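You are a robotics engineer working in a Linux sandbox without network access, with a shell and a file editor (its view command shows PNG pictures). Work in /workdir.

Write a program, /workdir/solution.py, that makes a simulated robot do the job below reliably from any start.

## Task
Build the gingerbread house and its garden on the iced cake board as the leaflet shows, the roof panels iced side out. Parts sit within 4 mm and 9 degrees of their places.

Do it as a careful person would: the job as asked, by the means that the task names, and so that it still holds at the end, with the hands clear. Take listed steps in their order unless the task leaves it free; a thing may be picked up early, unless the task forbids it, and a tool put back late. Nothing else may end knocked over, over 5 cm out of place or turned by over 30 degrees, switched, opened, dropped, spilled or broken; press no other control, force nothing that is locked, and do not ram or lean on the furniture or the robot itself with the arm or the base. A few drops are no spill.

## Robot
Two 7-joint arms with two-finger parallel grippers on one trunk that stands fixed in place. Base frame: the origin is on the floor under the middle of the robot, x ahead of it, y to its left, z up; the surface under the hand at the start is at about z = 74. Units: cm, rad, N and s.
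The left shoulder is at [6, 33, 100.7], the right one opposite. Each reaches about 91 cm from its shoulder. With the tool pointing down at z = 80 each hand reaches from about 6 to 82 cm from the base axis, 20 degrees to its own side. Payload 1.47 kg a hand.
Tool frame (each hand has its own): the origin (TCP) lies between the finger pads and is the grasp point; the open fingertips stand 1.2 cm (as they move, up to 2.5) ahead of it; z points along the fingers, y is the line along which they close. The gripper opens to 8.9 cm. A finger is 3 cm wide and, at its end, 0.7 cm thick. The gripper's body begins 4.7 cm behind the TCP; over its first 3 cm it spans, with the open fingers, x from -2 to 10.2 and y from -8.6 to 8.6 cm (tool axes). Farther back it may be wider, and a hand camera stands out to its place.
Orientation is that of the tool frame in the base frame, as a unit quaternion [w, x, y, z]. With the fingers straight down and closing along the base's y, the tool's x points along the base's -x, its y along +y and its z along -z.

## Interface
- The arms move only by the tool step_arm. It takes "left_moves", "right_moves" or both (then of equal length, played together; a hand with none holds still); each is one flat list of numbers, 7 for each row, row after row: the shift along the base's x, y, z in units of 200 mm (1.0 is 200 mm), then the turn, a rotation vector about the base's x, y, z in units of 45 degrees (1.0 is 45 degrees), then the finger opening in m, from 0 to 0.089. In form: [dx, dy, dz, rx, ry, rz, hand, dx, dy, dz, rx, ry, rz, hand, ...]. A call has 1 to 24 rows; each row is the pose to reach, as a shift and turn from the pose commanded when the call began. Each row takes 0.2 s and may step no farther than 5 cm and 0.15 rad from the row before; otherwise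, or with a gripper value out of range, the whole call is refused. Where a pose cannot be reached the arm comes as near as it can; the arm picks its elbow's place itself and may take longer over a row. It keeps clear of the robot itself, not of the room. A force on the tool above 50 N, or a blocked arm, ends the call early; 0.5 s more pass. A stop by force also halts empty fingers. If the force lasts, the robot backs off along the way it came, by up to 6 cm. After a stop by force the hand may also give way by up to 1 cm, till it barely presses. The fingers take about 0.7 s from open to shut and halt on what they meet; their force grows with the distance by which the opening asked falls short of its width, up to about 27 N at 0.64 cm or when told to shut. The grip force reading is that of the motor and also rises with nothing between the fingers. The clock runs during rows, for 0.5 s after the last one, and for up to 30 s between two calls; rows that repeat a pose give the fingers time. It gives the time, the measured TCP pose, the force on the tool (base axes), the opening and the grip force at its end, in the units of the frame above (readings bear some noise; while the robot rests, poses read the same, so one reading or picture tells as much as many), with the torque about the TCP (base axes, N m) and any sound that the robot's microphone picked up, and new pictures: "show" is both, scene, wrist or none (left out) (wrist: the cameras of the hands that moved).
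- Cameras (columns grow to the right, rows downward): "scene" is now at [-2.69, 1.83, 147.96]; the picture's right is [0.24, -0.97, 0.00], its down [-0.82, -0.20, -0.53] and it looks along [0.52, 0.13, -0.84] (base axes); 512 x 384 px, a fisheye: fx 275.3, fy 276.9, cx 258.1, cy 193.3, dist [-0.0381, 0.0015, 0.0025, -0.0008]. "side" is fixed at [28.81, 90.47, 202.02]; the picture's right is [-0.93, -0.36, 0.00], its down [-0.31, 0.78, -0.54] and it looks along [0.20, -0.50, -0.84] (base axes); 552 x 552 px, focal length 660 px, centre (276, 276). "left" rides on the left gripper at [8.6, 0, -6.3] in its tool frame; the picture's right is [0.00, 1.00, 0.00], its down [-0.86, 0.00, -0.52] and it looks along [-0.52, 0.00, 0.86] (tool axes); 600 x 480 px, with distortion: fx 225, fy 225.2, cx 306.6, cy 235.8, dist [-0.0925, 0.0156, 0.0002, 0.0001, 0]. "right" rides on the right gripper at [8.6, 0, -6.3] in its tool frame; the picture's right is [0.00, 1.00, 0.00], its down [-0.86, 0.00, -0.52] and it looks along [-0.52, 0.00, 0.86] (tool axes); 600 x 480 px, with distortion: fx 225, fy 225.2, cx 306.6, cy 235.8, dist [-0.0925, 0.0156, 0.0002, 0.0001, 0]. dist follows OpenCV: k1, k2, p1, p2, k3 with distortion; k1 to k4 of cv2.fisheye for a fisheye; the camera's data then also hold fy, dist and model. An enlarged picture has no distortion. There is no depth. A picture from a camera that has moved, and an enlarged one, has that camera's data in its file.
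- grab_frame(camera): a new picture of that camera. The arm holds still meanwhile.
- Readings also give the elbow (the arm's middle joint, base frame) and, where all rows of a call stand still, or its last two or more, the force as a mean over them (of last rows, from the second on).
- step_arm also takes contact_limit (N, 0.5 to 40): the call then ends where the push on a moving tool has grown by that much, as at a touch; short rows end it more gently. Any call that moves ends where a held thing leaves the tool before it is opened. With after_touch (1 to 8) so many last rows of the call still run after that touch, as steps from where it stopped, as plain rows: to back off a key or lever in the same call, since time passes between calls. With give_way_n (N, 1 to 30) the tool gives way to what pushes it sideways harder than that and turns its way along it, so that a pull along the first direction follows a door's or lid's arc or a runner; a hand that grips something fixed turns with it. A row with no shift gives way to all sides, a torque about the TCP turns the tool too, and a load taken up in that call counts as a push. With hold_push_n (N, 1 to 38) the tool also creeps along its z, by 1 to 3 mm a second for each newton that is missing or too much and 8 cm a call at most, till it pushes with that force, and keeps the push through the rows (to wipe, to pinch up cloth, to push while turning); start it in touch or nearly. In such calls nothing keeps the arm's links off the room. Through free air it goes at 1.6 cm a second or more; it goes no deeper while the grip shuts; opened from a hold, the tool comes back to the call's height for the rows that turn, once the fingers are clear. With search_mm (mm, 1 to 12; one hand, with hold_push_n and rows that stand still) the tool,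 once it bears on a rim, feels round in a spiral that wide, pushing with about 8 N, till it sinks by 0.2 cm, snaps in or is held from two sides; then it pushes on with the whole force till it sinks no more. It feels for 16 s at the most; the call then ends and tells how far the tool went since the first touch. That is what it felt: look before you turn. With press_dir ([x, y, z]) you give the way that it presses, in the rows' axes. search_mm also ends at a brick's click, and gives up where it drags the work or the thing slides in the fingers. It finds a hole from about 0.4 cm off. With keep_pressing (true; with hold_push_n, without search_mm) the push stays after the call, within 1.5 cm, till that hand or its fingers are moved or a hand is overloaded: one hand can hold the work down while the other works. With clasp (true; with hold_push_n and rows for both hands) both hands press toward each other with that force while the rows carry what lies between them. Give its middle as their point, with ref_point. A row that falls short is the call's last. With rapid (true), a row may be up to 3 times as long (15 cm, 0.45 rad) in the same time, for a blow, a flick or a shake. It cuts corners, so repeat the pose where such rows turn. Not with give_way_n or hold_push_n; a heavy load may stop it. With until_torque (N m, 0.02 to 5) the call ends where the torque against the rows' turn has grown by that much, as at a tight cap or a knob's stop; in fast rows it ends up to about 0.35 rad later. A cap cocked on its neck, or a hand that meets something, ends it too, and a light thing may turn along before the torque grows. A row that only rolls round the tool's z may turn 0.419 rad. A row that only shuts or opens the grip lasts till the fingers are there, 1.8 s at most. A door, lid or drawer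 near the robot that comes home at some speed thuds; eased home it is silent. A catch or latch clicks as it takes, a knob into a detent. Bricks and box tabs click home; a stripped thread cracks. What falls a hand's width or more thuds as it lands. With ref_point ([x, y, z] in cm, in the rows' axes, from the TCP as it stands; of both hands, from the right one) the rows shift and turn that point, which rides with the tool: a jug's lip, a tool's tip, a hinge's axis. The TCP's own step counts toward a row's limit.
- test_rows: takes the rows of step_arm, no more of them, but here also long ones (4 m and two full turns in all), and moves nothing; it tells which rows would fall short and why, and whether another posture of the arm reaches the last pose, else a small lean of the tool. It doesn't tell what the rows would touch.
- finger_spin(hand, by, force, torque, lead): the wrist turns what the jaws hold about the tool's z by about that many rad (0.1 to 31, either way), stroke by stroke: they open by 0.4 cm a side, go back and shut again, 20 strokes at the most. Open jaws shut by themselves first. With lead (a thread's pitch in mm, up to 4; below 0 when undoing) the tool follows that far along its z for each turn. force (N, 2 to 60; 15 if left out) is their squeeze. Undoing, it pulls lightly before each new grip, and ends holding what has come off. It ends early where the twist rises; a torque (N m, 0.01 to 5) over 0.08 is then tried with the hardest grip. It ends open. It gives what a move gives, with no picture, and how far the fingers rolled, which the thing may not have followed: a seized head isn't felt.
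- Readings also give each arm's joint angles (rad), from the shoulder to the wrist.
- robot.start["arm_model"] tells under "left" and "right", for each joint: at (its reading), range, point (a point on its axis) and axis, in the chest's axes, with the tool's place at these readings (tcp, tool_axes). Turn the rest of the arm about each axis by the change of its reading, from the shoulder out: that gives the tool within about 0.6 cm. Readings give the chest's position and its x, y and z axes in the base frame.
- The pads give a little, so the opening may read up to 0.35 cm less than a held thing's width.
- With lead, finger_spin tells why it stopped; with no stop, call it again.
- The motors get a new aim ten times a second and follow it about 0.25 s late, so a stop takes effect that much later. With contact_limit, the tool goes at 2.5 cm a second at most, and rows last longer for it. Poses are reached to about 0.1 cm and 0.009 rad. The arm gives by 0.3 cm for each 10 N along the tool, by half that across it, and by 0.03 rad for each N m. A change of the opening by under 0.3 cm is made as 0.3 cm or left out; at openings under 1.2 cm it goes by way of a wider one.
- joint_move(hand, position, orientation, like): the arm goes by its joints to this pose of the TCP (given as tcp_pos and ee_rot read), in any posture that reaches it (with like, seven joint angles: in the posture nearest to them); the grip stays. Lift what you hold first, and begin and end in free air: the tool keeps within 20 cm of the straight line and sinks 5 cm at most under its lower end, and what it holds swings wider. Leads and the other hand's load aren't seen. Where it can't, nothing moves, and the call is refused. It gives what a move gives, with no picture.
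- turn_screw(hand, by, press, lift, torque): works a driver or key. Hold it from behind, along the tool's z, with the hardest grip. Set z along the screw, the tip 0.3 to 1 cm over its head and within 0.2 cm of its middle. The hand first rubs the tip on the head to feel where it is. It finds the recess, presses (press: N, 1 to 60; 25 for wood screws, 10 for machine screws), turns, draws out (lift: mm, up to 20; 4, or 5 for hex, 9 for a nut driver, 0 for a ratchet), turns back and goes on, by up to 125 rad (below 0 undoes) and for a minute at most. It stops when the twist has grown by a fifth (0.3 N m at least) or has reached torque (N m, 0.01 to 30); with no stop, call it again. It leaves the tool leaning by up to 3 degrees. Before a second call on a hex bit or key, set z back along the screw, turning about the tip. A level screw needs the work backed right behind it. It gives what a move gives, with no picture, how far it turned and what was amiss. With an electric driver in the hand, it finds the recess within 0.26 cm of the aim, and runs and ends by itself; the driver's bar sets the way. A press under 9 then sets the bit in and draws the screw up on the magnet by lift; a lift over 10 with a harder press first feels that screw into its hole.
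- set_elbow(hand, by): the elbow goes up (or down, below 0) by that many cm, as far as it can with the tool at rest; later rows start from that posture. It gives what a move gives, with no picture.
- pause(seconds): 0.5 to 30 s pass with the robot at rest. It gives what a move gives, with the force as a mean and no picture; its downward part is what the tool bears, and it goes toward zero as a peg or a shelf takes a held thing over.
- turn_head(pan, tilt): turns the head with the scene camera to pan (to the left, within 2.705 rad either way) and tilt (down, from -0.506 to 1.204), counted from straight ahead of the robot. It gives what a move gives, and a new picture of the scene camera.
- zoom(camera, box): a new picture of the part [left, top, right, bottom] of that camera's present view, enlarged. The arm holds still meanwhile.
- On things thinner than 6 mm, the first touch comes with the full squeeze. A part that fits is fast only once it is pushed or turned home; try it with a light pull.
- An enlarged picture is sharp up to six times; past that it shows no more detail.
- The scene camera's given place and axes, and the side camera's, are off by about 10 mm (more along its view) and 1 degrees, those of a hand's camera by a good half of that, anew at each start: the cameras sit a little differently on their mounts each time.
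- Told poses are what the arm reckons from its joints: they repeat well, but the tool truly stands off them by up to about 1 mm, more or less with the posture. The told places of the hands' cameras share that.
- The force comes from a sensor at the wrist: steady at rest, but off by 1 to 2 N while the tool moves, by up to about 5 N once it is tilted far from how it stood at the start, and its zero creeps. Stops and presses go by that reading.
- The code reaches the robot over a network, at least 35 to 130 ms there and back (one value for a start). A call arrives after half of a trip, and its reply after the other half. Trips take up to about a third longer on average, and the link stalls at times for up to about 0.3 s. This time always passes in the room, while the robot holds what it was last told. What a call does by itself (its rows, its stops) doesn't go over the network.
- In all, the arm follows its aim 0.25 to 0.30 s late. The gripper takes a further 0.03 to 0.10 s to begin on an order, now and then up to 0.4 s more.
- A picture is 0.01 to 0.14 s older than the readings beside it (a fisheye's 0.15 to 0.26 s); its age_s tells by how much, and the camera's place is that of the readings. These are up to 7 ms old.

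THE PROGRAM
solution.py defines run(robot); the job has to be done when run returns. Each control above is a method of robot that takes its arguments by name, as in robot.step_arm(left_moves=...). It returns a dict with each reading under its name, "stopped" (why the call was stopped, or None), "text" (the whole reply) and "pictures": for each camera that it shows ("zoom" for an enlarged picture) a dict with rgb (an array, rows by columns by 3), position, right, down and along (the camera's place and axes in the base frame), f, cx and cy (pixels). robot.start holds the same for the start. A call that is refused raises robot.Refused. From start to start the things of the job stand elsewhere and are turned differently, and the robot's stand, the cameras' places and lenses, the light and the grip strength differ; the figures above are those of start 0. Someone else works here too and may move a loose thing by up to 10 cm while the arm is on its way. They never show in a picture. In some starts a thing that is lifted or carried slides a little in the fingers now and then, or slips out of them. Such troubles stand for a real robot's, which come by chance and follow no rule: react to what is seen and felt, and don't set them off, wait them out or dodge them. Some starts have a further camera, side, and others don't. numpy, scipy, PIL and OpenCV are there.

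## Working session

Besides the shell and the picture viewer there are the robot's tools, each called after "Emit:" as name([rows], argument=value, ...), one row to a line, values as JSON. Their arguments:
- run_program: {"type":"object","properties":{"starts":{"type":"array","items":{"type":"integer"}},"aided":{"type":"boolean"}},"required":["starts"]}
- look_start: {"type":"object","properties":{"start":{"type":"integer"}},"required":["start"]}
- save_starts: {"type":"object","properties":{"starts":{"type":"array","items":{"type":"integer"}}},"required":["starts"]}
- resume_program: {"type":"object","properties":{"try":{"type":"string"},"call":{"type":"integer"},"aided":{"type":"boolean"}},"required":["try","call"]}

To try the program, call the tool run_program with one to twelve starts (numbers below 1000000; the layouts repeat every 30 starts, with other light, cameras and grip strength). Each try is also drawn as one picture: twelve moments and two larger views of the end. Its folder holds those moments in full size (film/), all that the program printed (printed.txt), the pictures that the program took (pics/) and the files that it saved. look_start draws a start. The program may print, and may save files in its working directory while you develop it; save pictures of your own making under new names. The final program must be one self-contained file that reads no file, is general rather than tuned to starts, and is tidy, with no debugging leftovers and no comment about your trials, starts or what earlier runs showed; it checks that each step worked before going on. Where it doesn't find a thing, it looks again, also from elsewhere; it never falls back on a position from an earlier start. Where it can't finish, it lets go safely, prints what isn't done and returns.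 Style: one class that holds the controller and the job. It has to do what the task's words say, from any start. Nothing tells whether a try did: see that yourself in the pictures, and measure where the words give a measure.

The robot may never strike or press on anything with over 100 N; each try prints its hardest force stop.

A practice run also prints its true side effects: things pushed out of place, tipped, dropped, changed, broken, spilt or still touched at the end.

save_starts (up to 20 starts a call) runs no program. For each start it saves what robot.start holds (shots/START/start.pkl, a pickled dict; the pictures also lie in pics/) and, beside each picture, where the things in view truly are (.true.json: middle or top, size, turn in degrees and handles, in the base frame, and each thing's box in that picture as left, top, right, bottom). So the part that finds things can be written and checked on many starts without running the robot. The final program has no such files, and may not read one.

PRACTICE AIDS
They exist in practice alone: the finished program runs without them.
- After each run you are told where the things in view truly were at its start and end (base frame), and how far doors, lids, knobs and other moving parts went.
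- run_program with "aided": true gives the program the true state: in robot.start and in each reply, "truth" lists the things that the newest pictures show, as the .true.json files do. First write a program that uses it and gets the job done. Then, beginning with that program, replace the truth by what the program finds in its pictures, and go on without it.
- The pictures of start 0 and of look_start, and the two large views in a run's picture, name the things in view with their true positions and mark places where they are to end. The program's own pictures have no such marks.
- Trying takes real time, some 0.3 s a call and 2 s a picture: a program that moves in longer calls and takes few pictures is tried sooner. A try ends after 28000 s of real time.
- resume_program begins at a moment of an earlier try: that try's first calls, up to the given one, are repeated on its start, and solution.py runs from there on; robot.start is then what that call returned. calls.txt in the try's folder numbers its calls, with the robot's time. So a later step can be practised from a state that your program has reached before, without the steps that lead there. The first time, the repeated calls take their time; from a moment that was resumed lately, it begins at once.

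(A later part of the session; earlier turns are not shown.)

Emit:
run_program(starts=[50,51,52,53,54,55,56,57,58,59,61,62])

```text
start 50: the program ran to its end; ended at 1723 s after 687 calls; force stops 0; side effects: none; picture: runs/048_start50/film.png
truly, at the start (base frame, cm): iced cake board middle [54.8, 16.0, 75.0], turned -170.0 degrees; gingerbread wall middle [40.8, 50.2, 78.2], turned -66.0 degrees; gingerbread gable middle [59.8, 51.7, 80.9], turned -66.0 degrees; gingerbread roof panel middle [48.9, 46.8, 79.2], turned -66.0 degrees; tree foot middle [67.4, -13.8, 77.5], turned -93.0 degrees; tree top middle [72.9, -14.1, 78.8], turned -93.0 degrees; gingerbread man middle [61.9, -13.5, 78.1], turned -93.0 degrees; gingerbread fence middle [56.4, -12.8, 76.6], turned -93.0 degrees; gingerbread wall middle [46.0, 38.5, 78.2], turned -66.0 degrees; gingerbread gable middle [64.9, 53.9, 80.9], turned -66.0 degrees; gingerbread roof panel middle [54.2, 49.2, 79.2], turned -66.0 degrees; tree foot middle [66.9, -23.8, 77.5], turned -93.0 degrees; tree top middle [72.4, -24.1, 78.8], turned -93.0 degrees; gingerbread man middle [61.4, -23.5, 78.1], turned -93.0 degrees; gingerbread fence middle [55.9, -23.8, 76.6], turned -93.0 degrees; candy stick middle [60.9, 40.8, 76.3], turned 24.0 degrees
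truly, at the end (base frame, cm): iced cake board middle [54.0, 15.8, 75.0], turned -172.0 degrees; gingerbread wall middle [59.1, 12.0, 78.6], turned -82.0 degrees; gingerbread gable middle [55.1, 7.9, 81.3], turned 8.0 degrees; gingerbread roof panel middle [57.8, 12.0, 84.4], turned 98.0 degrees; tree foot middle [65.4, 13.0, 77.9], turned -82.0 degrees; tree top middle [65.4, 13.0, 79.2], turned -172.0 degrees; gingerbread man middle [60.2, 21.3, 78.5], turned 8.0 degrees; gingerbread fence middle [61.7, 26.2, 77.0], turned -171.0 degrees; gingerbread wall middle [50.2, 10.8, 78.6], turned -82.0 degrees; gingerbread gable middle [54.1, 15.0, 81.3], turned -172.0 degrees; gingerbread roof panel middle [51.4, 10.8, 84.4], turned -82.0 degrees; tree foot middle [43.7, 9.8, 77.9], turned -82.0 degrees; tree top middle [43.7, 9.8, 79.2], turned 8.0 degrees; gingerbread man middle [46.4, 19.3, 78.5], turned 8.0 degrees; gingerbread fence middle [43.5, 23.6, 77.0], turned 8.0 degrees; candy stick middle [54.6, 11.5, 87.8], turned -82.0 degrees
Setback: the orange gumdrop is not where it was.
Setback: no way to take the orange gumdrop.
Setback: no way to take the orange gumdrop.
The house and its garden are built.

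start 51: the program ran to its end; ended at 1629 s after 680 calls; force stops 0; side effects: none; picture: runs/048_start51/film.png
truly, at the start (base frame, cm): iced cake board middle [65.3, 20.7, 75.0], turned 1.0 degrees; gingerbread wall middle [57.0, 65.8, 78.2], turned -111.0 degrees; gingerbread gable middle [71.5, 53.3, 80.9], turned -111.0 degrees; gingerbread roof panel middle [60.3, 57.6, 79.2], turned -111.0 degrees; tree foot middle [64.4, -5.4, 77.5], turned -89.0 degrees; tree top middle [69.9, -5.3, 78.8], turned -89.0 degrees; gingerbread man middle [58.9, -5.5, 78.1], turned -89.0 degrees; gingerbread fence middle [53.4, -5.1, 76.6], turned -89.0 degrees; gingerbread wall middle [52.4, 53.8, 78.2], turned -111.0 degrees; gingerbread gable middle [76.6, 51.3, 80.9], turned -111.0 degrees; gingerbread roof panel middle [65.7, 55.5, 79.2], turned -111.0 degrees; tree foot middle [64.6, -15.4, 77.5], turned -89.0 degrees; tree top middle [70.1, -15.3, 78.8], turned -89.0 degrees; gingerbread man middle [59.1, -15.5, 78.1], turned -89.0 degrees; gingerbread fence middle [53.6, -16.1, 76.6], turned -89.0 degrees; candy stick middle [64.5, 44.9, 76.3], turned -21.0 degrees
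truly, at the end (base frame, cm): iced cake board middle [65.2, 20.2, 75.0], turned 0.0 degrees; gingerbread wall middle [60.7, 24.7, 78.6], turned 90.0 degrees; gingerbread gable middle [65.1, 28.3, 81.3], turned -180.0 degrees; gingerbread roof panel middle [61.9, 24.7, 84.4], turned -90.0 degrees; tree foot middle [54.1, 24.6, 77.9], turned -89.0 degrees; tree top middle [54.1, 24.6, 79.2], turned -179.0 degrees; gingerbread man middle [58.2, 15.7, 78.5], turned 0.0 degrees; gingerbread fence middle [56.0, 11.0, 77.0], turned -180.0 degrees; gingerbread wall middle [69.7, 24.7, 78.6], turned 90.0 degrees; gingerbread gable middle [65.2, 21.2, 81.3], turned -180.0 degrees; gingerbread roof panel middle [68.4, 24.7, 84.4], turned 90.0 degrees; tree foot middle [76.1, 24.8, 77.9], turned -90.0 degrees; tree top middle [76.0, 24.7, 79.2], turned 0.0 degrees; gingerbread man middle [72.1, 15.8, 78.5], turned 0.0 degrees; gingerbread fence middle [74.4, 11.1, 77.0], turned 0.0 degrees; candy stick middle [65.2, 24.8, 87.8], turned -90.0 degrees
The house and its garden are built.

start 52: the program ran to its end; ended at 1847 s after 669 calls; force stops 0; side effects: ginger gable1 on the floor; ginger gable1 broken; picture: runs/048_start52/film.png
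truly, at the start (base frame, cm): iced cake board middle [66.6, 6.5, 75.0], turned -92.0 degrees; gingerbread wall middle [51.7, 46.0, 78.2], turned -91.0 degrees; gingerbread gable middle [69.5, 39.2, 80.9], turned -91.0 degrees; gingerbread roof panel middle [57.5, 39.5, 79.2], turned -91.0 degrees; tree foot middle [70.5, -20.3, 77.5], turned -92.0 degrees; tree top middle [76.0, -20.6, 78.8], turned -92.0 degrees; gingerbread man middle [65.0, -20.1, 78.1], turned -92.0 degrees; gingerbread fence middle [59.5, -19.4, 76.6], turned -92.0 degrees; gingerbread wall middle [51.4, 33.2, 78.2], turned -91.0 degrees; gingerbread gable middle [75.0, 39.1, 80.9], turned -91.0 degrees; gingerbread roof panel middle [63.3, 39.4, 79.2], turned -91.0 degrees; tree foot middle [70.1, -30.3, 77.5], turned -92.0 degrees; tree top middle [75.6, -30.6, 78.8], turned -92.0 degrees; gingerbread man middle [64.6, -30.1, 78.1], turned -92.0 degrees; gingerbread fence middle [59.1, -30.4, 76.6], turned -92.0 degrees; candy stick middle [65.8, 28.9, 76.3], turned -1.0 degrees
truly, at the end (base frame, cm): iced cake board middle [66.5, 6.8, 75.0], turned -91.0 degrees; gingerbread wall middle [71.1, 11.3, 78.6], turned 180.0 degrees; gingerbread gable middle [74.7, 6.7, 81.3], turned -90.0 degrees; gingerbread roof panel middle [57.3, 39.7, 79.2], turned -91.0 degrees; tree foot middle [70.5, -20.3, 77.5], turned -93.0 degrees; tree top middle [76.0, -20.6, 78.8], turned -93.0 degrees; gingerbread man middle [65.0, -20.1, 78.1], turned -92.0 degrees; gingerbread fence middle [59.6, -19.4, 76.6], turned -92.0 degrees; gingerbread wall middle [71.0, 2.2, 78.6], turned 180.0 degrees; gingerbread gable middle [17.9, 22.7, 0.3], turned 19.0 degrees; gingerbread roof panel middle [63.1,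 39.5, 79.2], turned -91.0 degrees; tree foot middle [70.1, -30.3, 77.5], turned -93.0 degrees; tree top middle [75.6, -30.6, 78.8], turned -93.0 degrees; gingerbread man middle [64.6, -30.1, 78.1], turned -93.0 degrees; gingerbread fence middle [59.1, -30.3, 76.6], turned -93.0 degrees; candy stick middle [65.6, 29.1, 76.3], turned -1.0 degrees
Setback: the gable has slipped out of the fingers.
Setback: the gable did not come between the fingers.
Setback: the gable did not come between the fingers.
Setback: the gable did not come between the fingers.
Setback: the gable did not come between the fingers.
Setback: the gable is not to be found.
Setback: the gable is not to be found.
Setback: the gable is not to be found.
Setback: the gable is not to be found.
Setback: the gable is not to be found.
Setback: the gable is not to be found.
Setback: the gable is not to be found.
Gave up: the gable is not to be found.
Not done: gable, roof panel, roof panel, candy stick, tree foot, tree foot, tree top, tree top, yellow gumdrop, red gumdrop, purple gumdrop, orange gumdrop, fence, fence, man, man.

start 53: the program ran to its end; ended at 1510 s after 632 calls; force stops 0; side effects: none; picture: runs/048_start53/film.png
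truly, at the start (base frame, cm): iced cake board middle [47.2, 3.2, 75.0], turned 179.0 degrees; gingerbread wall middle [53.8, 38.2, 78.2], turned -80.0 degrees; gingerbread gable middle [72.6, 35.0, 80.9], turned -80.0 degrees; gingerbread roof panel middle [60.8, 32.9, 79.2], turned -80.0 degrees; tree foot middle [74.1, -21.7, 77.5], turned -87.0 degrees; tree top middle [79.6, -21.5, 78.8], turned -87.0 degrees; gingerbread man middle [68.6, -21.9, 78.1], turned -87.0 degrees; gingerbread fence middle [63.1, -21.7, 76.6], turned -87.0 degrees; gingerbread wall middle [56.0, 25.6, 78.2], turned -80.0 degrees; gingerbread gable middle [78.0, 36.0, 80.9], turned -80.0 degrees; gingerbread roof panel middle [66.5, 33.9, 79.2], turned -80.0 degrees; tree foot middle [74.5, -31.7, 77.5], turned -87.0 degrees; tree top middle [80.0, -31.4, 78.8], turned -87.0 degrees; gingerbread man middle [69.0, -31.9, 78.1], turned -87.0 degrees; gingerbread fence middle [63.6, -32.7, 76.6], turned -87.0 degrees; candy stick middle [71.0, 24.1, 76.3], turned 10.0 degrees
truly, at the end (base frame, cm): iced cake board middle [47.2, 3.2, 75.0], turned 179.0 degrees; gingerbread wall middle [51.6, -1.5, 78.6], turned -91.0 degrees; gingerbread gable middle [47.0, -5.0, 81.3], turned -1.0 degrees; gingerbread roof panel middle [50.3, -1.4, 84.4], turned 89.0 degrees; tree foot middle [58.1, -1.6, 77.9], turned -91.0 degrees; tree top middle [58.1, -1.6, 79.2], turned 179.0 degrees; gingerbread man middle [54.3, 7.5, 78.5], turned -1.0 degrees; gingerbread fence middle [56.6, 12.2, 77.0], turned -1.0 degrees; gingerbread wall middle [42.6, -1.3, 78.6], turned -91.0 degrees; gingerbread gable middle [47.1, 2.3, 81.3], turned 179.0 degrees; gingerbread roof panel middle [43.8, -1.4,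 84.4], turned -91.0 degrees; tree foot middle [36.0, -1.1, 77.9], turned -91.0 degrees; tree top middle [36.0, -1.2, 79.2], turned -1.0 degrees; gingerbread man middle [40.3, 7.8, 78.5], turned -1.0 degrees; gingerbread fence middle [38.2, 12.5, 77.0], turned -1.0 degrees; candy stick middle [47.1, -1.5, 87.8], turned -91.0 degrees
The house and its garden are built.

start 54: the program ran to its end; ended at 1446 s after 598 calls; force stops 0; side effects: none; picture: runs/048_start54/film.png
truly, at the start (base frame, cm): iced cake board middle [50.9, 11.4, 75.0], turned 79.0 degrees; gingerbread wall middle [57.8, 51.6, 78.2], turned -91.0 degrees; gingerbread gable middle [75.7, 45.0, 80.9], turned -91.0 degrees; gingerbread roof panel middle [63.7, 45.1, 79.2], turned -91.0 degrees; tree foot middle [67.4, -19.3, 77.5], turned -87.0 degrees; tree top middle [72.9, -19.1, 78.8], turned -87.0 degrees; gingerbread man middle [61.9, -19.6, 78.1], turned -87.0 degrees; gingerbread fence middle [56.4, -19.4, 76.6], turned -87.0 degrees; gingerbread wall middle [57.7, 38.8, 78.2], turned -91.0 degrees; gingerbread gable middle [81.2, 44.9, 80.9], turned -91.0 degrees; gingerbread roof panel middle [69.5, 45.1, 79.2], turned -91.0 degrees; tree foot middle [67.9, -29.3, 77.5], turned -87.0 degrees; tree top middle [73.4, -29.1, 78.8], turned -87.0 degrees; gingerbread man middle [62.4, -29.6, 78.1], turned -87.0 degrees; gingerbread fence middle [56.9, -30.3, 76.6], turned -87.0 degrees; candy stick middle [72.1, 34.6, 76.3], turned -1.0 degrees
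truly, at the end (base frame, cm): iced cake board middle [50.4, 11.1, 75.0], turned 78.0 degrees; gingerbread wall middle [45.1, 7.6, 78.6], turned 168.0 degrees; gingerbread gable middle [42.5, 12.7, 81.3], turned 78.0 degrees; gingerbread roof panel middle [45.3, 8.8, 84.4], turned -12.0 degrees; tree foot middle [43.8, 1.3, 77.9], turned -11.0 degrees; tree top middle [43.8, 1.3, 79.2], turned -102.0 degrees; gingerbread man middle [53.4, 3.3, 78.5], turned -102.0 degrees; gingerbread fence middle [57.5, 0.3, 77.0], turned -102.0 degrees; gingerbread wall middle [47.0, 16.4, 78.6], turned 168.0 degrees; gingerbread gable middle [49.5, 11.2, 81.3], turned 78.0 degrees; gingerbread roof panel middle [46.8, 15.1, 84.4], turned 168.0 degrees; tree foot middle [48.3, 22.8, 77.9], turned 168.0 degrees; tree top middle [48.4, 22.9, 79.2], turned -102.0 degrees; gingerbread man middle [56.3, 17.1, 78.5], turned -101.0 degrees; gingerbread fence middle [61.3, 18.2, 77.0], turned -102.0 degrees; candy stick middle [46.0, 11.9, 87.8], turned -12.0 degrees
The house and its garden are built.

start 55: the program ran to its end; ended at 1399 s after 572 calls; force stops 0; side effects: none; picture: runs/048_start55/film.png
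truly, at the start (base frame, cm): iced cake board middle [48.2, 1.9, 75.0], turned -96.0 degrees; gingerbread wall middle [46.4, 40.4, 78.2], turned -88.0 degrees; gingerbread gable middle [64.6, 34.7, 80.9], turned -88.0 degrees; gingerbread roof panel middle [52.6, 34.2, 79.2], turned -88.0 degrees; tree foot middle [71.0, -26.0, 77.5], turned -90.0 degrees; tree top middle [76.5, -26.0, 78.8], turned -90.0 degrees; gingerbread man middle [65.5, -26.0, 78.1], turned -90.0 degrees; gingerbread fence middle [60.0, -25.5, 76.6], turned -90.0 degrees; gingerbread wall middle [46.9, 27.6, 78.2], turned -88.0 degrees; gingerbread gable middle [70.1, 34.9, 80.9], turned -88.0 degrees; gingerbread roof panel middle [58.4, 34.5, 79.2], turned -88.0 degrees; tree foot middle [71.0, -36.0, 77.5], turned -90.0 degrees; tree top middle [76.5, -36.0, 78.8], turned -90.0 degrees; gingerbread man middle [65.5, -36.0, 78.1], turned -90.0 degrees; gingerbread fence middle [60.0, -36.5, 76.6], turned -90.0 degrees; candy stick middle [61.5, 24.2, 76.3], turned 2.0 degrees
truly, at the end (base frame, cm): iced cake board middle [48.1, 1.9, 75.0], turned -97.0 degrees; gingerbread wall middle [53.2, 5.9, 78.6], turned -7.0 degrees; gingerbread gable middle [56.3, 0.9, 81.3], turned -97.0 degrees; gingerbread roof panel middle [53.2, 4.6, 84.4], turned 173.0 degrees; tree foot middle [53.9, 12.3, 77.9], turned -7.0 degrees; tree top middle [54.0, 12.4, 79.2], turned -97.0 degrees; gingerbread man middle [44.5, 9.5, 78.5], turned -97.0 degrees; gingerbread fence middle [40.1, 12.2, 77.0], turned -97.0 degrees; gingerbread wall middle [52.2, -3.1, 78.6], turned 173.0 degrees; gingerbread gable middle [49.2, 1.8, 81.3], turned -97.0 degrees; gingerbread roof panel middle [52.2, -1.9, 84.4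], turned -7.0 degrees; tree foot middle [51.4, -9.4, 77.9], turned -6.0 degrees; tree top middle [51.4, -9.4, 79.2], turned -96.0 degrees; gingerbread man middle [42.9, -4.4, 78.5], turned -97.0 degrees; gingerbread fence middle [38.0, -6.1, 77.0], turned -96.0 degrees; candy stick middle [52.6, 1.4, 87.8], turned -7.0 degrees
The house and its garden are built.

start 56: the program ran to its end; ended at 1553 s after 630 calls; force stops 0; side effects: none; picture: runs/048_start56/film.png
truly, at the start (base frame, cm): iced cake board middle [60.3, 9.1, 75.0], turned -19.0 degrees; gingerbread wall middle [41.4, 47.5, 78.2], turned -92.0 degrees; gingerbread gable middle [59.2, 40.6, 80.9], turned -92.0 degrees; gingerbread roof panel middle [47.2, 41.0, 79.2], turned -92.0 degrees; tree foot middle [71.0, -16.0, 77.5], turned -90.0 degrees; tree top middle [76.5, -16.0, 78.8], turned -90.0 degrees; gingerbread man middle [65.5, -16.0, 78.1], turned -90.0 degrees; gingerbread fence middle [60.0, -15.5, 76.6], turned -90.0 degrees; gingerbread wall middle [41.1, 34.7, 78.2], turned -92.0 degrees; gingerbread gable middle [64.7, 40.5, 80.9], turned -92.0 degrees; gingerbread roof panel middle [53.0, 40.8, 79.2], turned -92.0 degrees; tree foot middle [71.0, -26.0, 77.5], turned -90.0 degrees; tree top middle [76.5, -26.0, 78.8], turned -90.0 degrees; gingerbread man middle [65.5, -26.0, 78.1], turned -90.0 degrees; gingerbread fence middle [60.0, -26.5, 76.6], turned -90.0 degrees; candy stick middle [55.4, 30.3, 76.3], turned -2.0 degrees
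truly, at the end (base frame, cm): iced cake board middle [59.5, 9.3, 75.0], turned -18.0 degrees; gingerbread wall middle [56.6, 15.1, 78.6], turned 72.0 degrees; gingerbread gable middle [62.0, 17.0, 81.3], turned 161.0 degrees; gingerbread roof panel middle [57.8, 14.6, 84.4], turned -108.0 degrees; tree foot middle [50.4, 17.0, 77.9], turned -108.0 degrees; tree top middle [50.4, 17.0, 79.2], turned -19.0 degrees; gingerbread man middle [51.3, 7.3, 78.5], turned -18.0 degrees; gingerbread fence middle [47.8, 3.5, 77.0], turned -19.0 degrees; gingerbread wall middle [65.1, 12.2, 78.6], turned 72.0 degrees; gingerbread gable middle [59.8, 10.1, 81.3], turned 162.0 degrees; gingerbread roof panel middle [64.0, 12.5, 84.4], turned 72.0 degrees; tree foot middle [71.4, 10.1, 77.9], turned -108.0 degrees; tree top middle [71.4, 10.1, 79.2], turned 161.0 degrees; gingerbread man middle [64.6, 2.8, 78.5], turned -19.0 degrees; gingerbread fence middle [65.2, -2.3, 77.0], turned -19.0 degrees; candy stick middle [60.9, 13.7, 87.8], turned 72.0 degrees
The house and its garden are built.

start 57: the program ran to its end; ended at 539 s after 188 calls; force stops 0; side effects: none; picture: runs/048_start57/film.png
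truly, at the start (base frame, cm): iced cake board middle [65.0, 4.4, 75.0], turned -94.0 degrees; gingerbread wall middle [51.1, 41.0, 78.2], turned -86.0 degrees; gingerbread gable middle [69.5, 35.9, 80.9], turned -86.0 degrees; gingerbread roof panel middle [57.5, 35.1, 79.2], turned -86.0 degrees; tree foot middle [71.0, -21.0, 77.5], turned -90.0 degrees; tree top middle [76.5, -21.0, 78.8], turned -90.0 degrees; gingerbread man middle [65.5, -21.0, 78.1], turned -90.0 degrees; gingerbread fence middle [60.0, -20.5, 76.6], turned -90.0 degrees; gingerbread wall middle [52.0, 28.2, 78.2], turned -86.0 degrees; gingerbread gable middle [75.0, 36.3, 80.9], turned -86.0 degrees; gingerbread roof panel middle [63.3, 35.5, 79.2], turned -86.0 degrees; tree foot middle [71.0, -31.0, 77.5], turned -90.0 degrees; tree top middle [76.5, -31.0, 78.8], turned -90.0 degrees; gingerbread man middle [65.5, -31.0, 78.1], turned -90.0 degrees; gingerbread fence middle [60.0, -31.5, 76.6], turned -90.0 degrees; candy stick middle [66.7, 25.3, 76.3], turned 4.0 degrees
truly, at the end (base frame, cm): iced cake board middle [65.0, 4.4, 75.0], turned -94.0 degrees; gingerbread wall middle [51.1, 41.0, 78.2], turned -86.0 degrees; gingerbread gable middle [69.5, 35.9, 80.9], turned -86.0 degrees; gingerbread roof panel middle [57.5, 35.1, 79.2], turned -86.0 degrees; tree foot middle [71.0, -21.0, 77.5], turned -90.0 degrees; tree top middle [76.5, -21.0, 78.8], turned -90.0 degrees; gingerbread man middle [65.5, -21.0, 78.1], turned -90.0 degrees; gingerbread fence middle [60.0, -20.5, 76.6], turned -90.0 degrees; gingerbread wall middle [52.0, 28.2, 78.2], turned -86.0 degrees; gingerbread gable middle [75.0, 36.3, 80.9], turned -86.0 degrees; gingerbread roof panel middle [63.3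, 35.5, 79.2], turned -86.0 degrees; tree foot middle [71.0, -31.0, 77.5], turned -90.0 degrees; tree top middle [76.5, -31.0, 78.8], turned -90.0 degrees; gingerbread man middle [65.5, -31.0, 78.1], turned -90.0 degrees; gingerbread fence middle [60.0, -31.5, 76.6], turned -90.0 degrees; candy stick middle [66.7, 25.3, 76.3], turned 4.0 degrees
Setback: the house rack is not to be seen.
Setback: the house rack is not to be found.
Setback: the house rack is not to be found.
Setback: the house rack is not to be found.
Setback: the house rack is not to be found.
Setback: the house rack is not to be found.
Setback: the house rack is not to be found.
Setback: the house rack is not to be found.
Setback: the house rack is not to be found.
Setback: the house rack is not to be found.
Setback: the house rack is not to be found.
Setback: the house rack is not to be found.
Gave up: the house rack is not to be found.
Not done: wall, wall, gable, gable, roof panel, roof panel, candy stick, tree foot, tree foot, tree top, tree top, yellow gumdrop, red gumdrop, purple gumdrop, orange gumdrop, fence, fence, man, man.

start 58: the program ran to its end; ended at 1666 s after 685 calls; force stops 0; side effects: none; picture: runs/048_start58/film.png
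truly, at the start (base frame, cm): iced cake board middle [63.4, -0.5, 75.0], turned -81.0 degrees; gingerbread wall middle [47.2, 39.3, 78.2], turned -80.0 degrees; gingerbread gable middle [66.0, 36.2, 80.9], turned -80.0 degrees; gingerbread roof panel middle [54.2, 34.1, 79.2], turned -80.0 degrees; tree foot middle [75.6, -29.8, 77.5], turned -89.0 degrees; tree top middle [81.1, -29.7, 78.8], turned -89.0 degrees; gingerbread man middle [70.1, -29.9, 78.1], turned -89.0 degrees; gingerbread fence middle [64.6, -29.6, 76.6], turned -89.0 degrees; gingerbread wall middle [49.5, 26.7, 78.2], turned -80.0 degrees; gingerbread gable middle [71.5, 37.2, 80.9], turned -80.0 degrees; gingerbread roof panel middle [59.9, 35.1, 79.2], turned -80.0 degrees; tree foot middle [75.8, -39.8, 77.5], turned -89.0 degrees; tree top middle [81.3, -39.7, 78.8], turned -89.0 degrees; gingerbread man middle [70.3, -39.9, 78.1], turned -89.0 degrees; gingerbread fence middle [64.8, -40.6, 76.6], turned -89.0 degrees; candy stick middle [64.5, 25.4, 76.3], turned 10.0 degrees
truly, at the end (base frame, cm): iced cake board middle [62.5, -0.4, 75.0], turned -83.0 degrees; gingerbread wall middle [66.4, 4.7, 78.6], turned 7.0 degrees; gingerbread gable middle [70.6, 0.7, 81.3], turned -83.0 degrees; gingerbread roof panel middle [66.6, 3.4, 84.4], turned -173.0 degrees; tree foot middle [65.6, 11.2, 77.9], turned 7.0 degrees; tree top middle [65.6, 11.2, 79.2], turned -82.0 degrees; gingerbread man middle [57.1, 6.0, 78.5], turned -83.0 degrees; gingerbread fence middle [52.2, 7.6, 77.0], turned 97.0 degrees; gingerbread wall middle [67.6, -4.2, 78.6], turned -173.0 degrees; gingerbread gable middle [63.5, -0.2, 81.3], turned -83.0 degrees; gingerbread roof panel middle [67.5, -3.0,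 84.4], turned 7.0 degrees; tree foot middle [68.3, -10.6, 77.9], turned 7.0 degrees; tree top middle [68.3, -10.6, 79.2], turned -83.0 degrees; gingerbread man middle [59.0, -7.9, 78.5], turned -83.0 degrees; gingerbread fence middle [54.6, -10.7, 77.0], turned -83.0 degrees; candy stick middle [66.9, 0.2, 87.8], turned 7.0 degrees
Setback: the wall did not go into its place.
Setback: the tree foot did not go into its place.
The house and its garden are built.

start 59: the program ran to its end; ended at 1632 s after 655 calls; force stops 0; side effects: none; picture: runs/048_start59/film.png
truly, at the start (base frame, cm): iced cake board middle [66.7, 10.8, 75.0], turned -4.0 degrees; gingerbread wall middle [43.7, 48.1, 78.2], turned -80.0 degrees; gingerbread gable middle [62.5, 45.0, 80.9], turned -80.0 degrees; gingerbread roof panel middle [50.7, 42.9, 79.2], turned -80.0 degrees; tree foot middle [71.0, -16.0, 77.5], turned -90.0 degrees; tree top middle [76.5, -16.0, 78.8], turned -90.0 degrees; gingerbread man middle [65.5, -16.0, 78.1], turned -90.0 degrees; gingerbread fence middle [60.0, -15.5, 76.6], turned -90.0 degrees; gingerbread wall middle [45.9, 35.5, 78.2], turned -80.0 degrees; gingerbread gable middle [67.9, 45.9, 80.9], turned -80.0 degrees; gingerbread roof panel middle [56.4, 43.9, 79.2], turned -80.0 degrees; tree foot middle [71.0, -26.0, 77.5], turned -90.0 degrees; tree top middle [76.5, -26.0, 78.8], turned -90.0 degrees; gingerbread man middle [65.5, -26.0, 78.1], turned -90.0 degrees; gingerbread fence middle [60.0, -26.5, 76.6], turned -90.0 degrees; candy stick middle [60.9, 34.1, 76.3], turned 10.0 degrees
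truly, at the end (base frame, cm): iced cake board middle [66.4, 10.6, 75.0], turned -4.0 degrees; gingerbread wall middle [62.2, 15.4, 78.6], turned -93.0 degrees; gingerbread gable middle [66.9, 18.7, 81.3], turned -4.0 degrees; gingerbread roof panel middle [63.4, 15.3, 84.4], turned -93.0 degrees; tree foot middle [55.8, 15.8, 77.9], turned -94.0 degrees; tree top middle [55.8, 15.9, 79.2], turned 176.0 degrees; gingerbread man middle [59.2, 6.6, 78.5], turned -4.0 degrees; gingerbread fence middle [56.7, 2.1, 77.0], turned -4.0 degrees; gingerbread wall middle [71.2, 14.8, 78.6], turned -93.0 degrees; gingerbread gable middle [66.4, 11.5, 81.3], turned 177.0 degrees; gingerbread roof panel middle [69.9, 14.8, 84.4], turned 87.0 degrees; tree foot middle [77.6, 14.4, 77.9], turned -94.0 degrees; tree top middle [77.6, 14.4, 79.2], turned -4.0 degrees; gingerbread man middle [73.1, 5.7, 78.5], turned -4.0 degrees; gingerbread fence middle [75.0, 0.9, 77.0], turned -4.0 degrees; candy stick middle [66.6, 15.1, 87.8], turned -93.0 degrees
Setback: the fence did not go into its place.
Setback: the fence did not go into its place.
The house and its garden are built.

start 61: the program ran to its end; ended at 1810 s after 739 calls; force stops 0; side effects: none; picture: runs/048_start61/film.png
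truly, at the start (base frame, cm): iced cake board middle [68.8, 19.2, 75.0], turned 175.0 degrees; gingerbread wall middle [52.0, 54.2, 78.2], turned -64.0 degrees; gingerbread gable middle [71.0, 56.3, 80.9], turned -64.0 degrees; gingerbread roof panel middle [60.2, 51.1, 79.2], turned -64.0 degrees; tree foot middle [71.0, -6.0, 77.5], turned -90.0 degrees; tree top middle [76.5, -6.0, 78.8], turned -90.0 degrees; gingerbread man middle [65.5, -6.0, 78.1], turned -90.0 degrees; gingerbread fence middle [60.0, -5.5, 76.6], turned -90.0 degrees; gingerbread wall middle [57.6, 42.7, 78.2], turned -64.0 degrees; gingerbread gable middle [76.0, 58.7, 80.9], turned -64.0 degrees; gingerbread roof panel middle [65.4, 53.6, 79.2], turned -64.0 degrees; tree foot middle [71.0, -16.0, 77.5], turned -90.0 degrees; tree top middle [76.5, -16.0, 78.8], turned -90.0 degrees; gingerbread man middle [65.5, -16.0, 78.1], turned -90.0 degrees; gingerbread fence middle [60.0, -16.5, 76.6], turned -90.0 degrees; candy stick middle [72.4, 45.4, 76.3], turned 26.0 degrees
truly, at the end (base frame, cm): iced cake board middle [68.4, 18.6, 75.0], turned 170.0 degrees; gingerbread wall middle [72.0, 13.4, 78.6], turned 81.0 degrees; gingerbread gable middle [67.0, 10.6, 81.3], turned -10.0 degrees; gingerbread roof panel middle [70.7, 13.5, 84.4], turned 81.0 degrees; tree foot middle [78.6, 12.4, 77.9], turned -100.0 degrees; tree top middle [78.5, 12.3, 79.2], turned -10.0 degrees; gingerbread man middle [76.1, 21.9, 78.5], turned -10.0 degrees; gingerbread fence middle [79.1, 26.1, 77.0], turned -10.0 degrees; gingerbread wall middle [63.2, 14.9, 78.6], turned -99.0 degrees; gingerbread gable middle [68.1, 17.7, 81.3], turned -9.0 degrees; gingerbread roof panel middle [64.4, 14.7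, 84.4], turned -99.0 degrees; tree foot middle [56.9, 16.0, 77.9], turned -100.0 degrees; tree top middle [56.9, 16.1, 79.2], turned -10.0 degrees; gingerbread man middle [62.2, 24.2, 78.5], turned -9.0 degrees; gingerbread fence middle [60.9, 29.2, 77.0], turned -10.0 degrees; candy stick middle [67.5, 14.0, 87.8], turned -99.0 degrees
Setback: the gable has slipped out of the fingers.
Setback: the tree top has slipped out of the fingers.
Setback: the yellow gumdrop has slipped out of the fingers.
The house and its garden are built.

start 62: the program ran to its end; ended at 1486 s after 611 calls; force stops 0; side effects: none; picture: runs/048_start62/film.png
truly, at the start (base frame, cm): iced cake board middle [62.4, 8.5, 75.0], turned -172.0 degrees; gingerbread wall middle [53.9, 43.1, 78.2], turned -84.0 degrees; gingerbread gable middle [72.4, 38.5, 80.9], turned -84.0 degrees; gingerbread roof panel middle [60.5, 37.3, 79.2], turned -84.0 degrees; tree foot middle [71.0, -21.0, 77.5], turned -90.0 degrees; tree top middle [76.5, -21.0, 78.8], turned -90.0 degrees; gingerbread man middle [65.5, -21.0, 78.1], turned -90.0 degrees; gingerbread fence middle [60.0, -20.5, 76.6], turned -90.0 degrees; gingerbread wall middle [55.2, 30.3, 78.2], turned -84.0 degrees; gingerbread gable middle [77.9, 39.0, 80.9], turned -84.0 degrees; gingerbread roof panel middle [66.3, 37.9, 79.2], turned -84.0 degrees; tree foot middle [71.0, -31.0, 77.5], turned -90.0 degrees; tree top middle [76.5, -31.0, 78.8], turned -90.0 degrees; gingerbread man middle [65.5, -31.0, 78.1], turned -90.0 degrees; gingerbread fence middle [60.0, -31.5, 76.6], turned -90.0 degrees; candy stick middle [70.0, 27.8, 76.3], turned 6.0 degrees
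truly, at the end (base frame, cm): iced cake board middle [61.6, 8.1, 75.0], turned -174.0 degrees; gingerbread wall middle [66.5, 4.1, 78.6], turned -84.0 degrees; gingerbread gable middle [62.4, 0.0, 81.3], turned 5.0 degrees; gingerbread roof panel middle [65.3, 3.9, 84.4], turned 95.0 degrees; tree foot middle [72.9, 4.7, 77.9], turned -84.0 degrees; tree top middle [72.9, 4.7, 79.2], turned -175.0 degrees; gingerbread man middle [68.1, 13.2, 78.5], turned 6.0 degrees; gingerbread fence middle [69.8, 18.1, 77.0], turned 6.0 degrees; gingerbread wall middle [57.5, 3.2, 78.6], turned -85.0 degrees; gingerbread gable middle [61.7, 7.2, 81.3], turned -175.0 degrees; gingerbread roof panel middle [58.8, 3.3, 84.4], turned -85.0 degrees; tree foot middle [51.0, 2.6, 77.9], turned -84.0 degrees; tree top middle [51.0, 2.5, 79.2], turned 6.0 degrees; gingerbread man middle [54.2, 11.9, 78.5], turned 6.0 degrees; gingerbread fence middle [51.5, 16.3, 77.0], turned 6.0 degrees; candy stick middle [62.1, 3.5, 87.8], turned -85.0 degrees
Setback: the wall did not go into its place.
The house and its garden are built.
```

View /workdir/runs/048_start52/film.png

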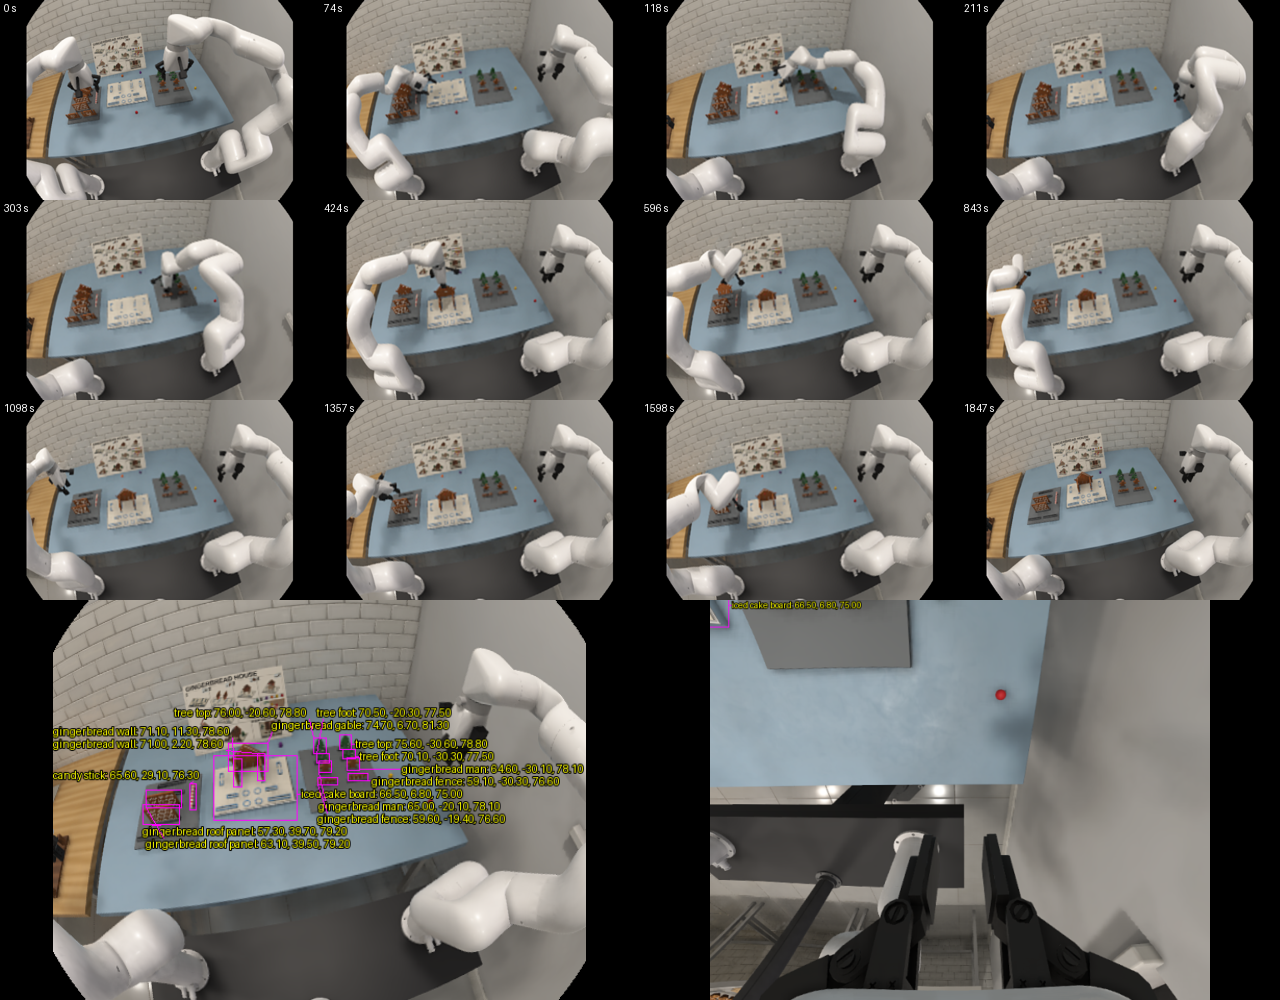

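View /workdir/runs/048_start57/film.png

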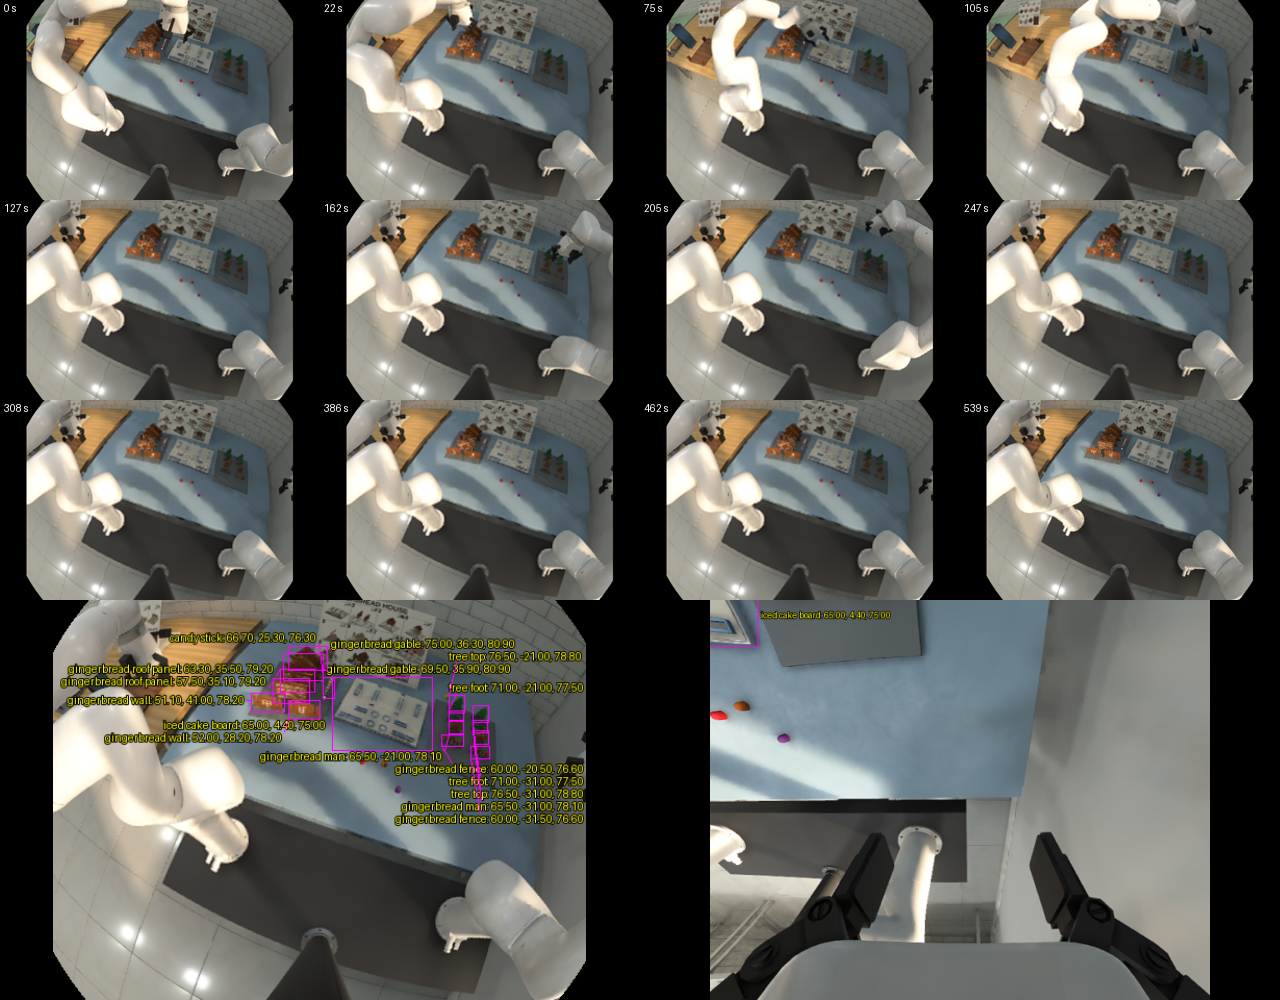

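```bash
cd /workdir && ls src dev | head -150 | tr '\n' ' '; wc -l src/*; ls runs/048_start57 runs/048_start57/pics | head -80 | tr '\n' ' '; grep -n "    def " solution.py | awk '{printf "%s %s; ", $1, $3}' | sed 's/(self[^;]*//g'
```

```text
dev: _all.py base.py board.pkl build.py cal0.py col.pkl e1.py e2.py e30.py e31.py e32.py e40.py e41.py e60.py e61.py ed.py eng.py fin.py final_v1.py final_v2.py fit0.pkl fit1.pkl fit2.pkl fit3.pkl fit4.pkl fit5.pkl fit6.pkl fit7.pkl fit8.pkl fit9.pkl fitboard.py geo.py gr.py he0.pkl mont.py off.py outl.py p1.py p2.py p3.py p4.py p5.py p6.py p7.py p8.py raw.py s1.py s2.py s3.py s4.py s5.py s6.py s7.py show.py src_bak1 src_bak2 src_bak3 src_bak4 src_bak5 src_bak6 src_bak7 t1.py t10.py t11.py t12.py t13.py t14.py t15.py t2.py t20.py t21.py t22.py t23.py t24.py t25.py t26.py t27.py t3.py t30.py t31.py t32.py t33.py t34.py t4.py t40.py t41.py t42.py t43.py t44.py t45.py t46.py t5.py t50.py t51.py t52.py t53.py t54.py t55.py t56.py t57.py t6.py t60.py t61.py t62.py t63.py t64.py t7.py t70.py t71.py t72.py t8.py t9.py top.py tr.py w0.pkl w1.pkl w2.pkl w3.pkl w4.pkl w5.pkl w6.pkl w7.pkl w8.pkl w9.pkl  src: a_geometry.py b_models.py c_vision.py d_head.py e_move.py f_see.py g_ready.py h_layout.py j_panels.py k_loose.py l_handle.py m_job.py z_dev.py    131 src/a_geometry.py
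   180 src/b_models.py
   126 src/c_vision.py
   131 src/d_head.py
   205 src/e_move.py
   319 src/f_see.py
    84 src/g_ready.py
   159 src/h_layout.py
   202 src/j_panels.py
   173 src/k_loose.py
   295 src/l_handle.py
    88 src/m_job.py
   104 src/z_dev.py
  2197 total
runs/048_start57: calls.txt film film.png pics printed.txt solution.py  runs/048_start57/pics: 000_left.json 000_left.png 000_right.json 000_right.png 000_scene.json 000_scene.png 000_side.json 000_side.png 006_zoom.json 006_zoom.png 009_zoom.json 009_zoom.png 013_zoom.json 013_zoom.png 016_zoom.json 016_zoom.png 020_zoom.json 020_zoom.png 024_zoom.json 024_zoom.png 027_zoom.json 027_zoom.png 032_zoom.json 032_zoom.png 036_zoom.json 036_zoom.png 040_zoom.json 040_zoom.png 043_zoom.json 043_zoom.png 051_zoom.json 051_zoom.png 053_zoom.json 053_zoom.png 057_zoom.json 057_zoom.png 061_zoom.json 061_zoom.png 069_zoom.json 069_zoom.png 071_zoom.json 071_zoom.png 075_zoom.json 075_zoom.png 078_zoom.json 078_zoom.png 085_zoom.json 085_zoom.png 088_zoom.json 088_zoom.png 091_zoom.json 091_zoom.png 095_zoom.json 095_zoom.png 102_zoom.json 102_zoom.png 104_zoom.json 104_zoom.png 108_zoom.json 108_zoom.png 111_zoom.json 111_zoom.png 118_zoom.json 118_zoom.png 120_zoom.json 120_zoom.png 124_zoom.json 124_zoom.png 127_zoom.json 127_zoom.png 134_zoom.json 157: rail(span,; 452: __init__; 477: tool; 483: opening; 486: grip_force; 489: load; 492: held; 495: pose; 504: attach; 510: lose; 518: bears(lower,; 522: covered; 525: middle; 529: known; 533: extent; 537: relief; 554: headroom(heights,; 557: carrier_at; 565: floor_at; 572: wrist(hand,; 591: strain; 603: arm_points; 613: within_reach; 619: shaft; 624: crowding; 640: play; 652: check_load; 663: between; 678: glide; 680: eased(distance,; 691: feel; 693: even(distance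,; 705: servo; 713: lift; 716: grip; 721: fold; 729: travel; 739: clear(pose):; 744: even(distance,; 747: lifted(pose,; 769: withdraw; 777: new_view; 787: snap; 805: vantages; 823: all_round; 837: circle; 849: look_from; 856: look_at; 863: eye(view):; 867: draw; 877: edge_marks; 906: fit; 915: misses(x,; 933: fit_plate; 943: overview; 953: take_tint; 961: spread_out; 971: landmarks; 991: search_plate; 998: layer(colour,; 1029: map_table; 1046: coloured(view,; 1053: coverage; 1062: stains; 1076: blobs; 1096: calibrate; 1107: reconcile; 1112: misses(x):; 1121: track; 1134: inspect; 1141: confirm; 1150: survey; 1179: strays; 1183: corners; 1189: apart; 1196: passes; 1202: effort; 1223: plan_layout; 1249: arrange; 1265: put_back; 1277: slide; 1310: choose_pinch; 1336: grasps(part):; 1347: holds; 1364: places(part):; 1371: choose_place; 1384: plan_placing; 1402: free_table; 1412: laid_out(part,; 1418: free_hands; 1423: easiest; 1435: plan_gumdrop; 1478: access; 1492: plan_turning; 1497: downward(attitude,; 1500: suits(attitude,; 1504: resting(attitude):; 1537: rest_poses; 1543: recognise; 1559: examine_gumdrop; 1564: agreement; 1579: climb; 1590: clues; 1607: locate; 1632: examine_panel; 1646: note; 1658: examine; 1668: wide_views; 1678: find; 1691: misplacement; 1699: seated; 1707: squeeze; 1724: close_on; 1740: pick; 1762: let_go; 1768: ferry; 1786: stand; 1803: release; 1815: check_icing; 1837: sink; 1839: left_over():; 1854: settle; 1863: verify; 1875: push; 1895: centre; 1910: put; 1916: goal():; 1919: hover():; 1952: fetch; 1974: install; 1987: persist; 2001: review; 2016: finish; 2029: catch_up; 2035: work; 2041: build; 2053: run; 
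```

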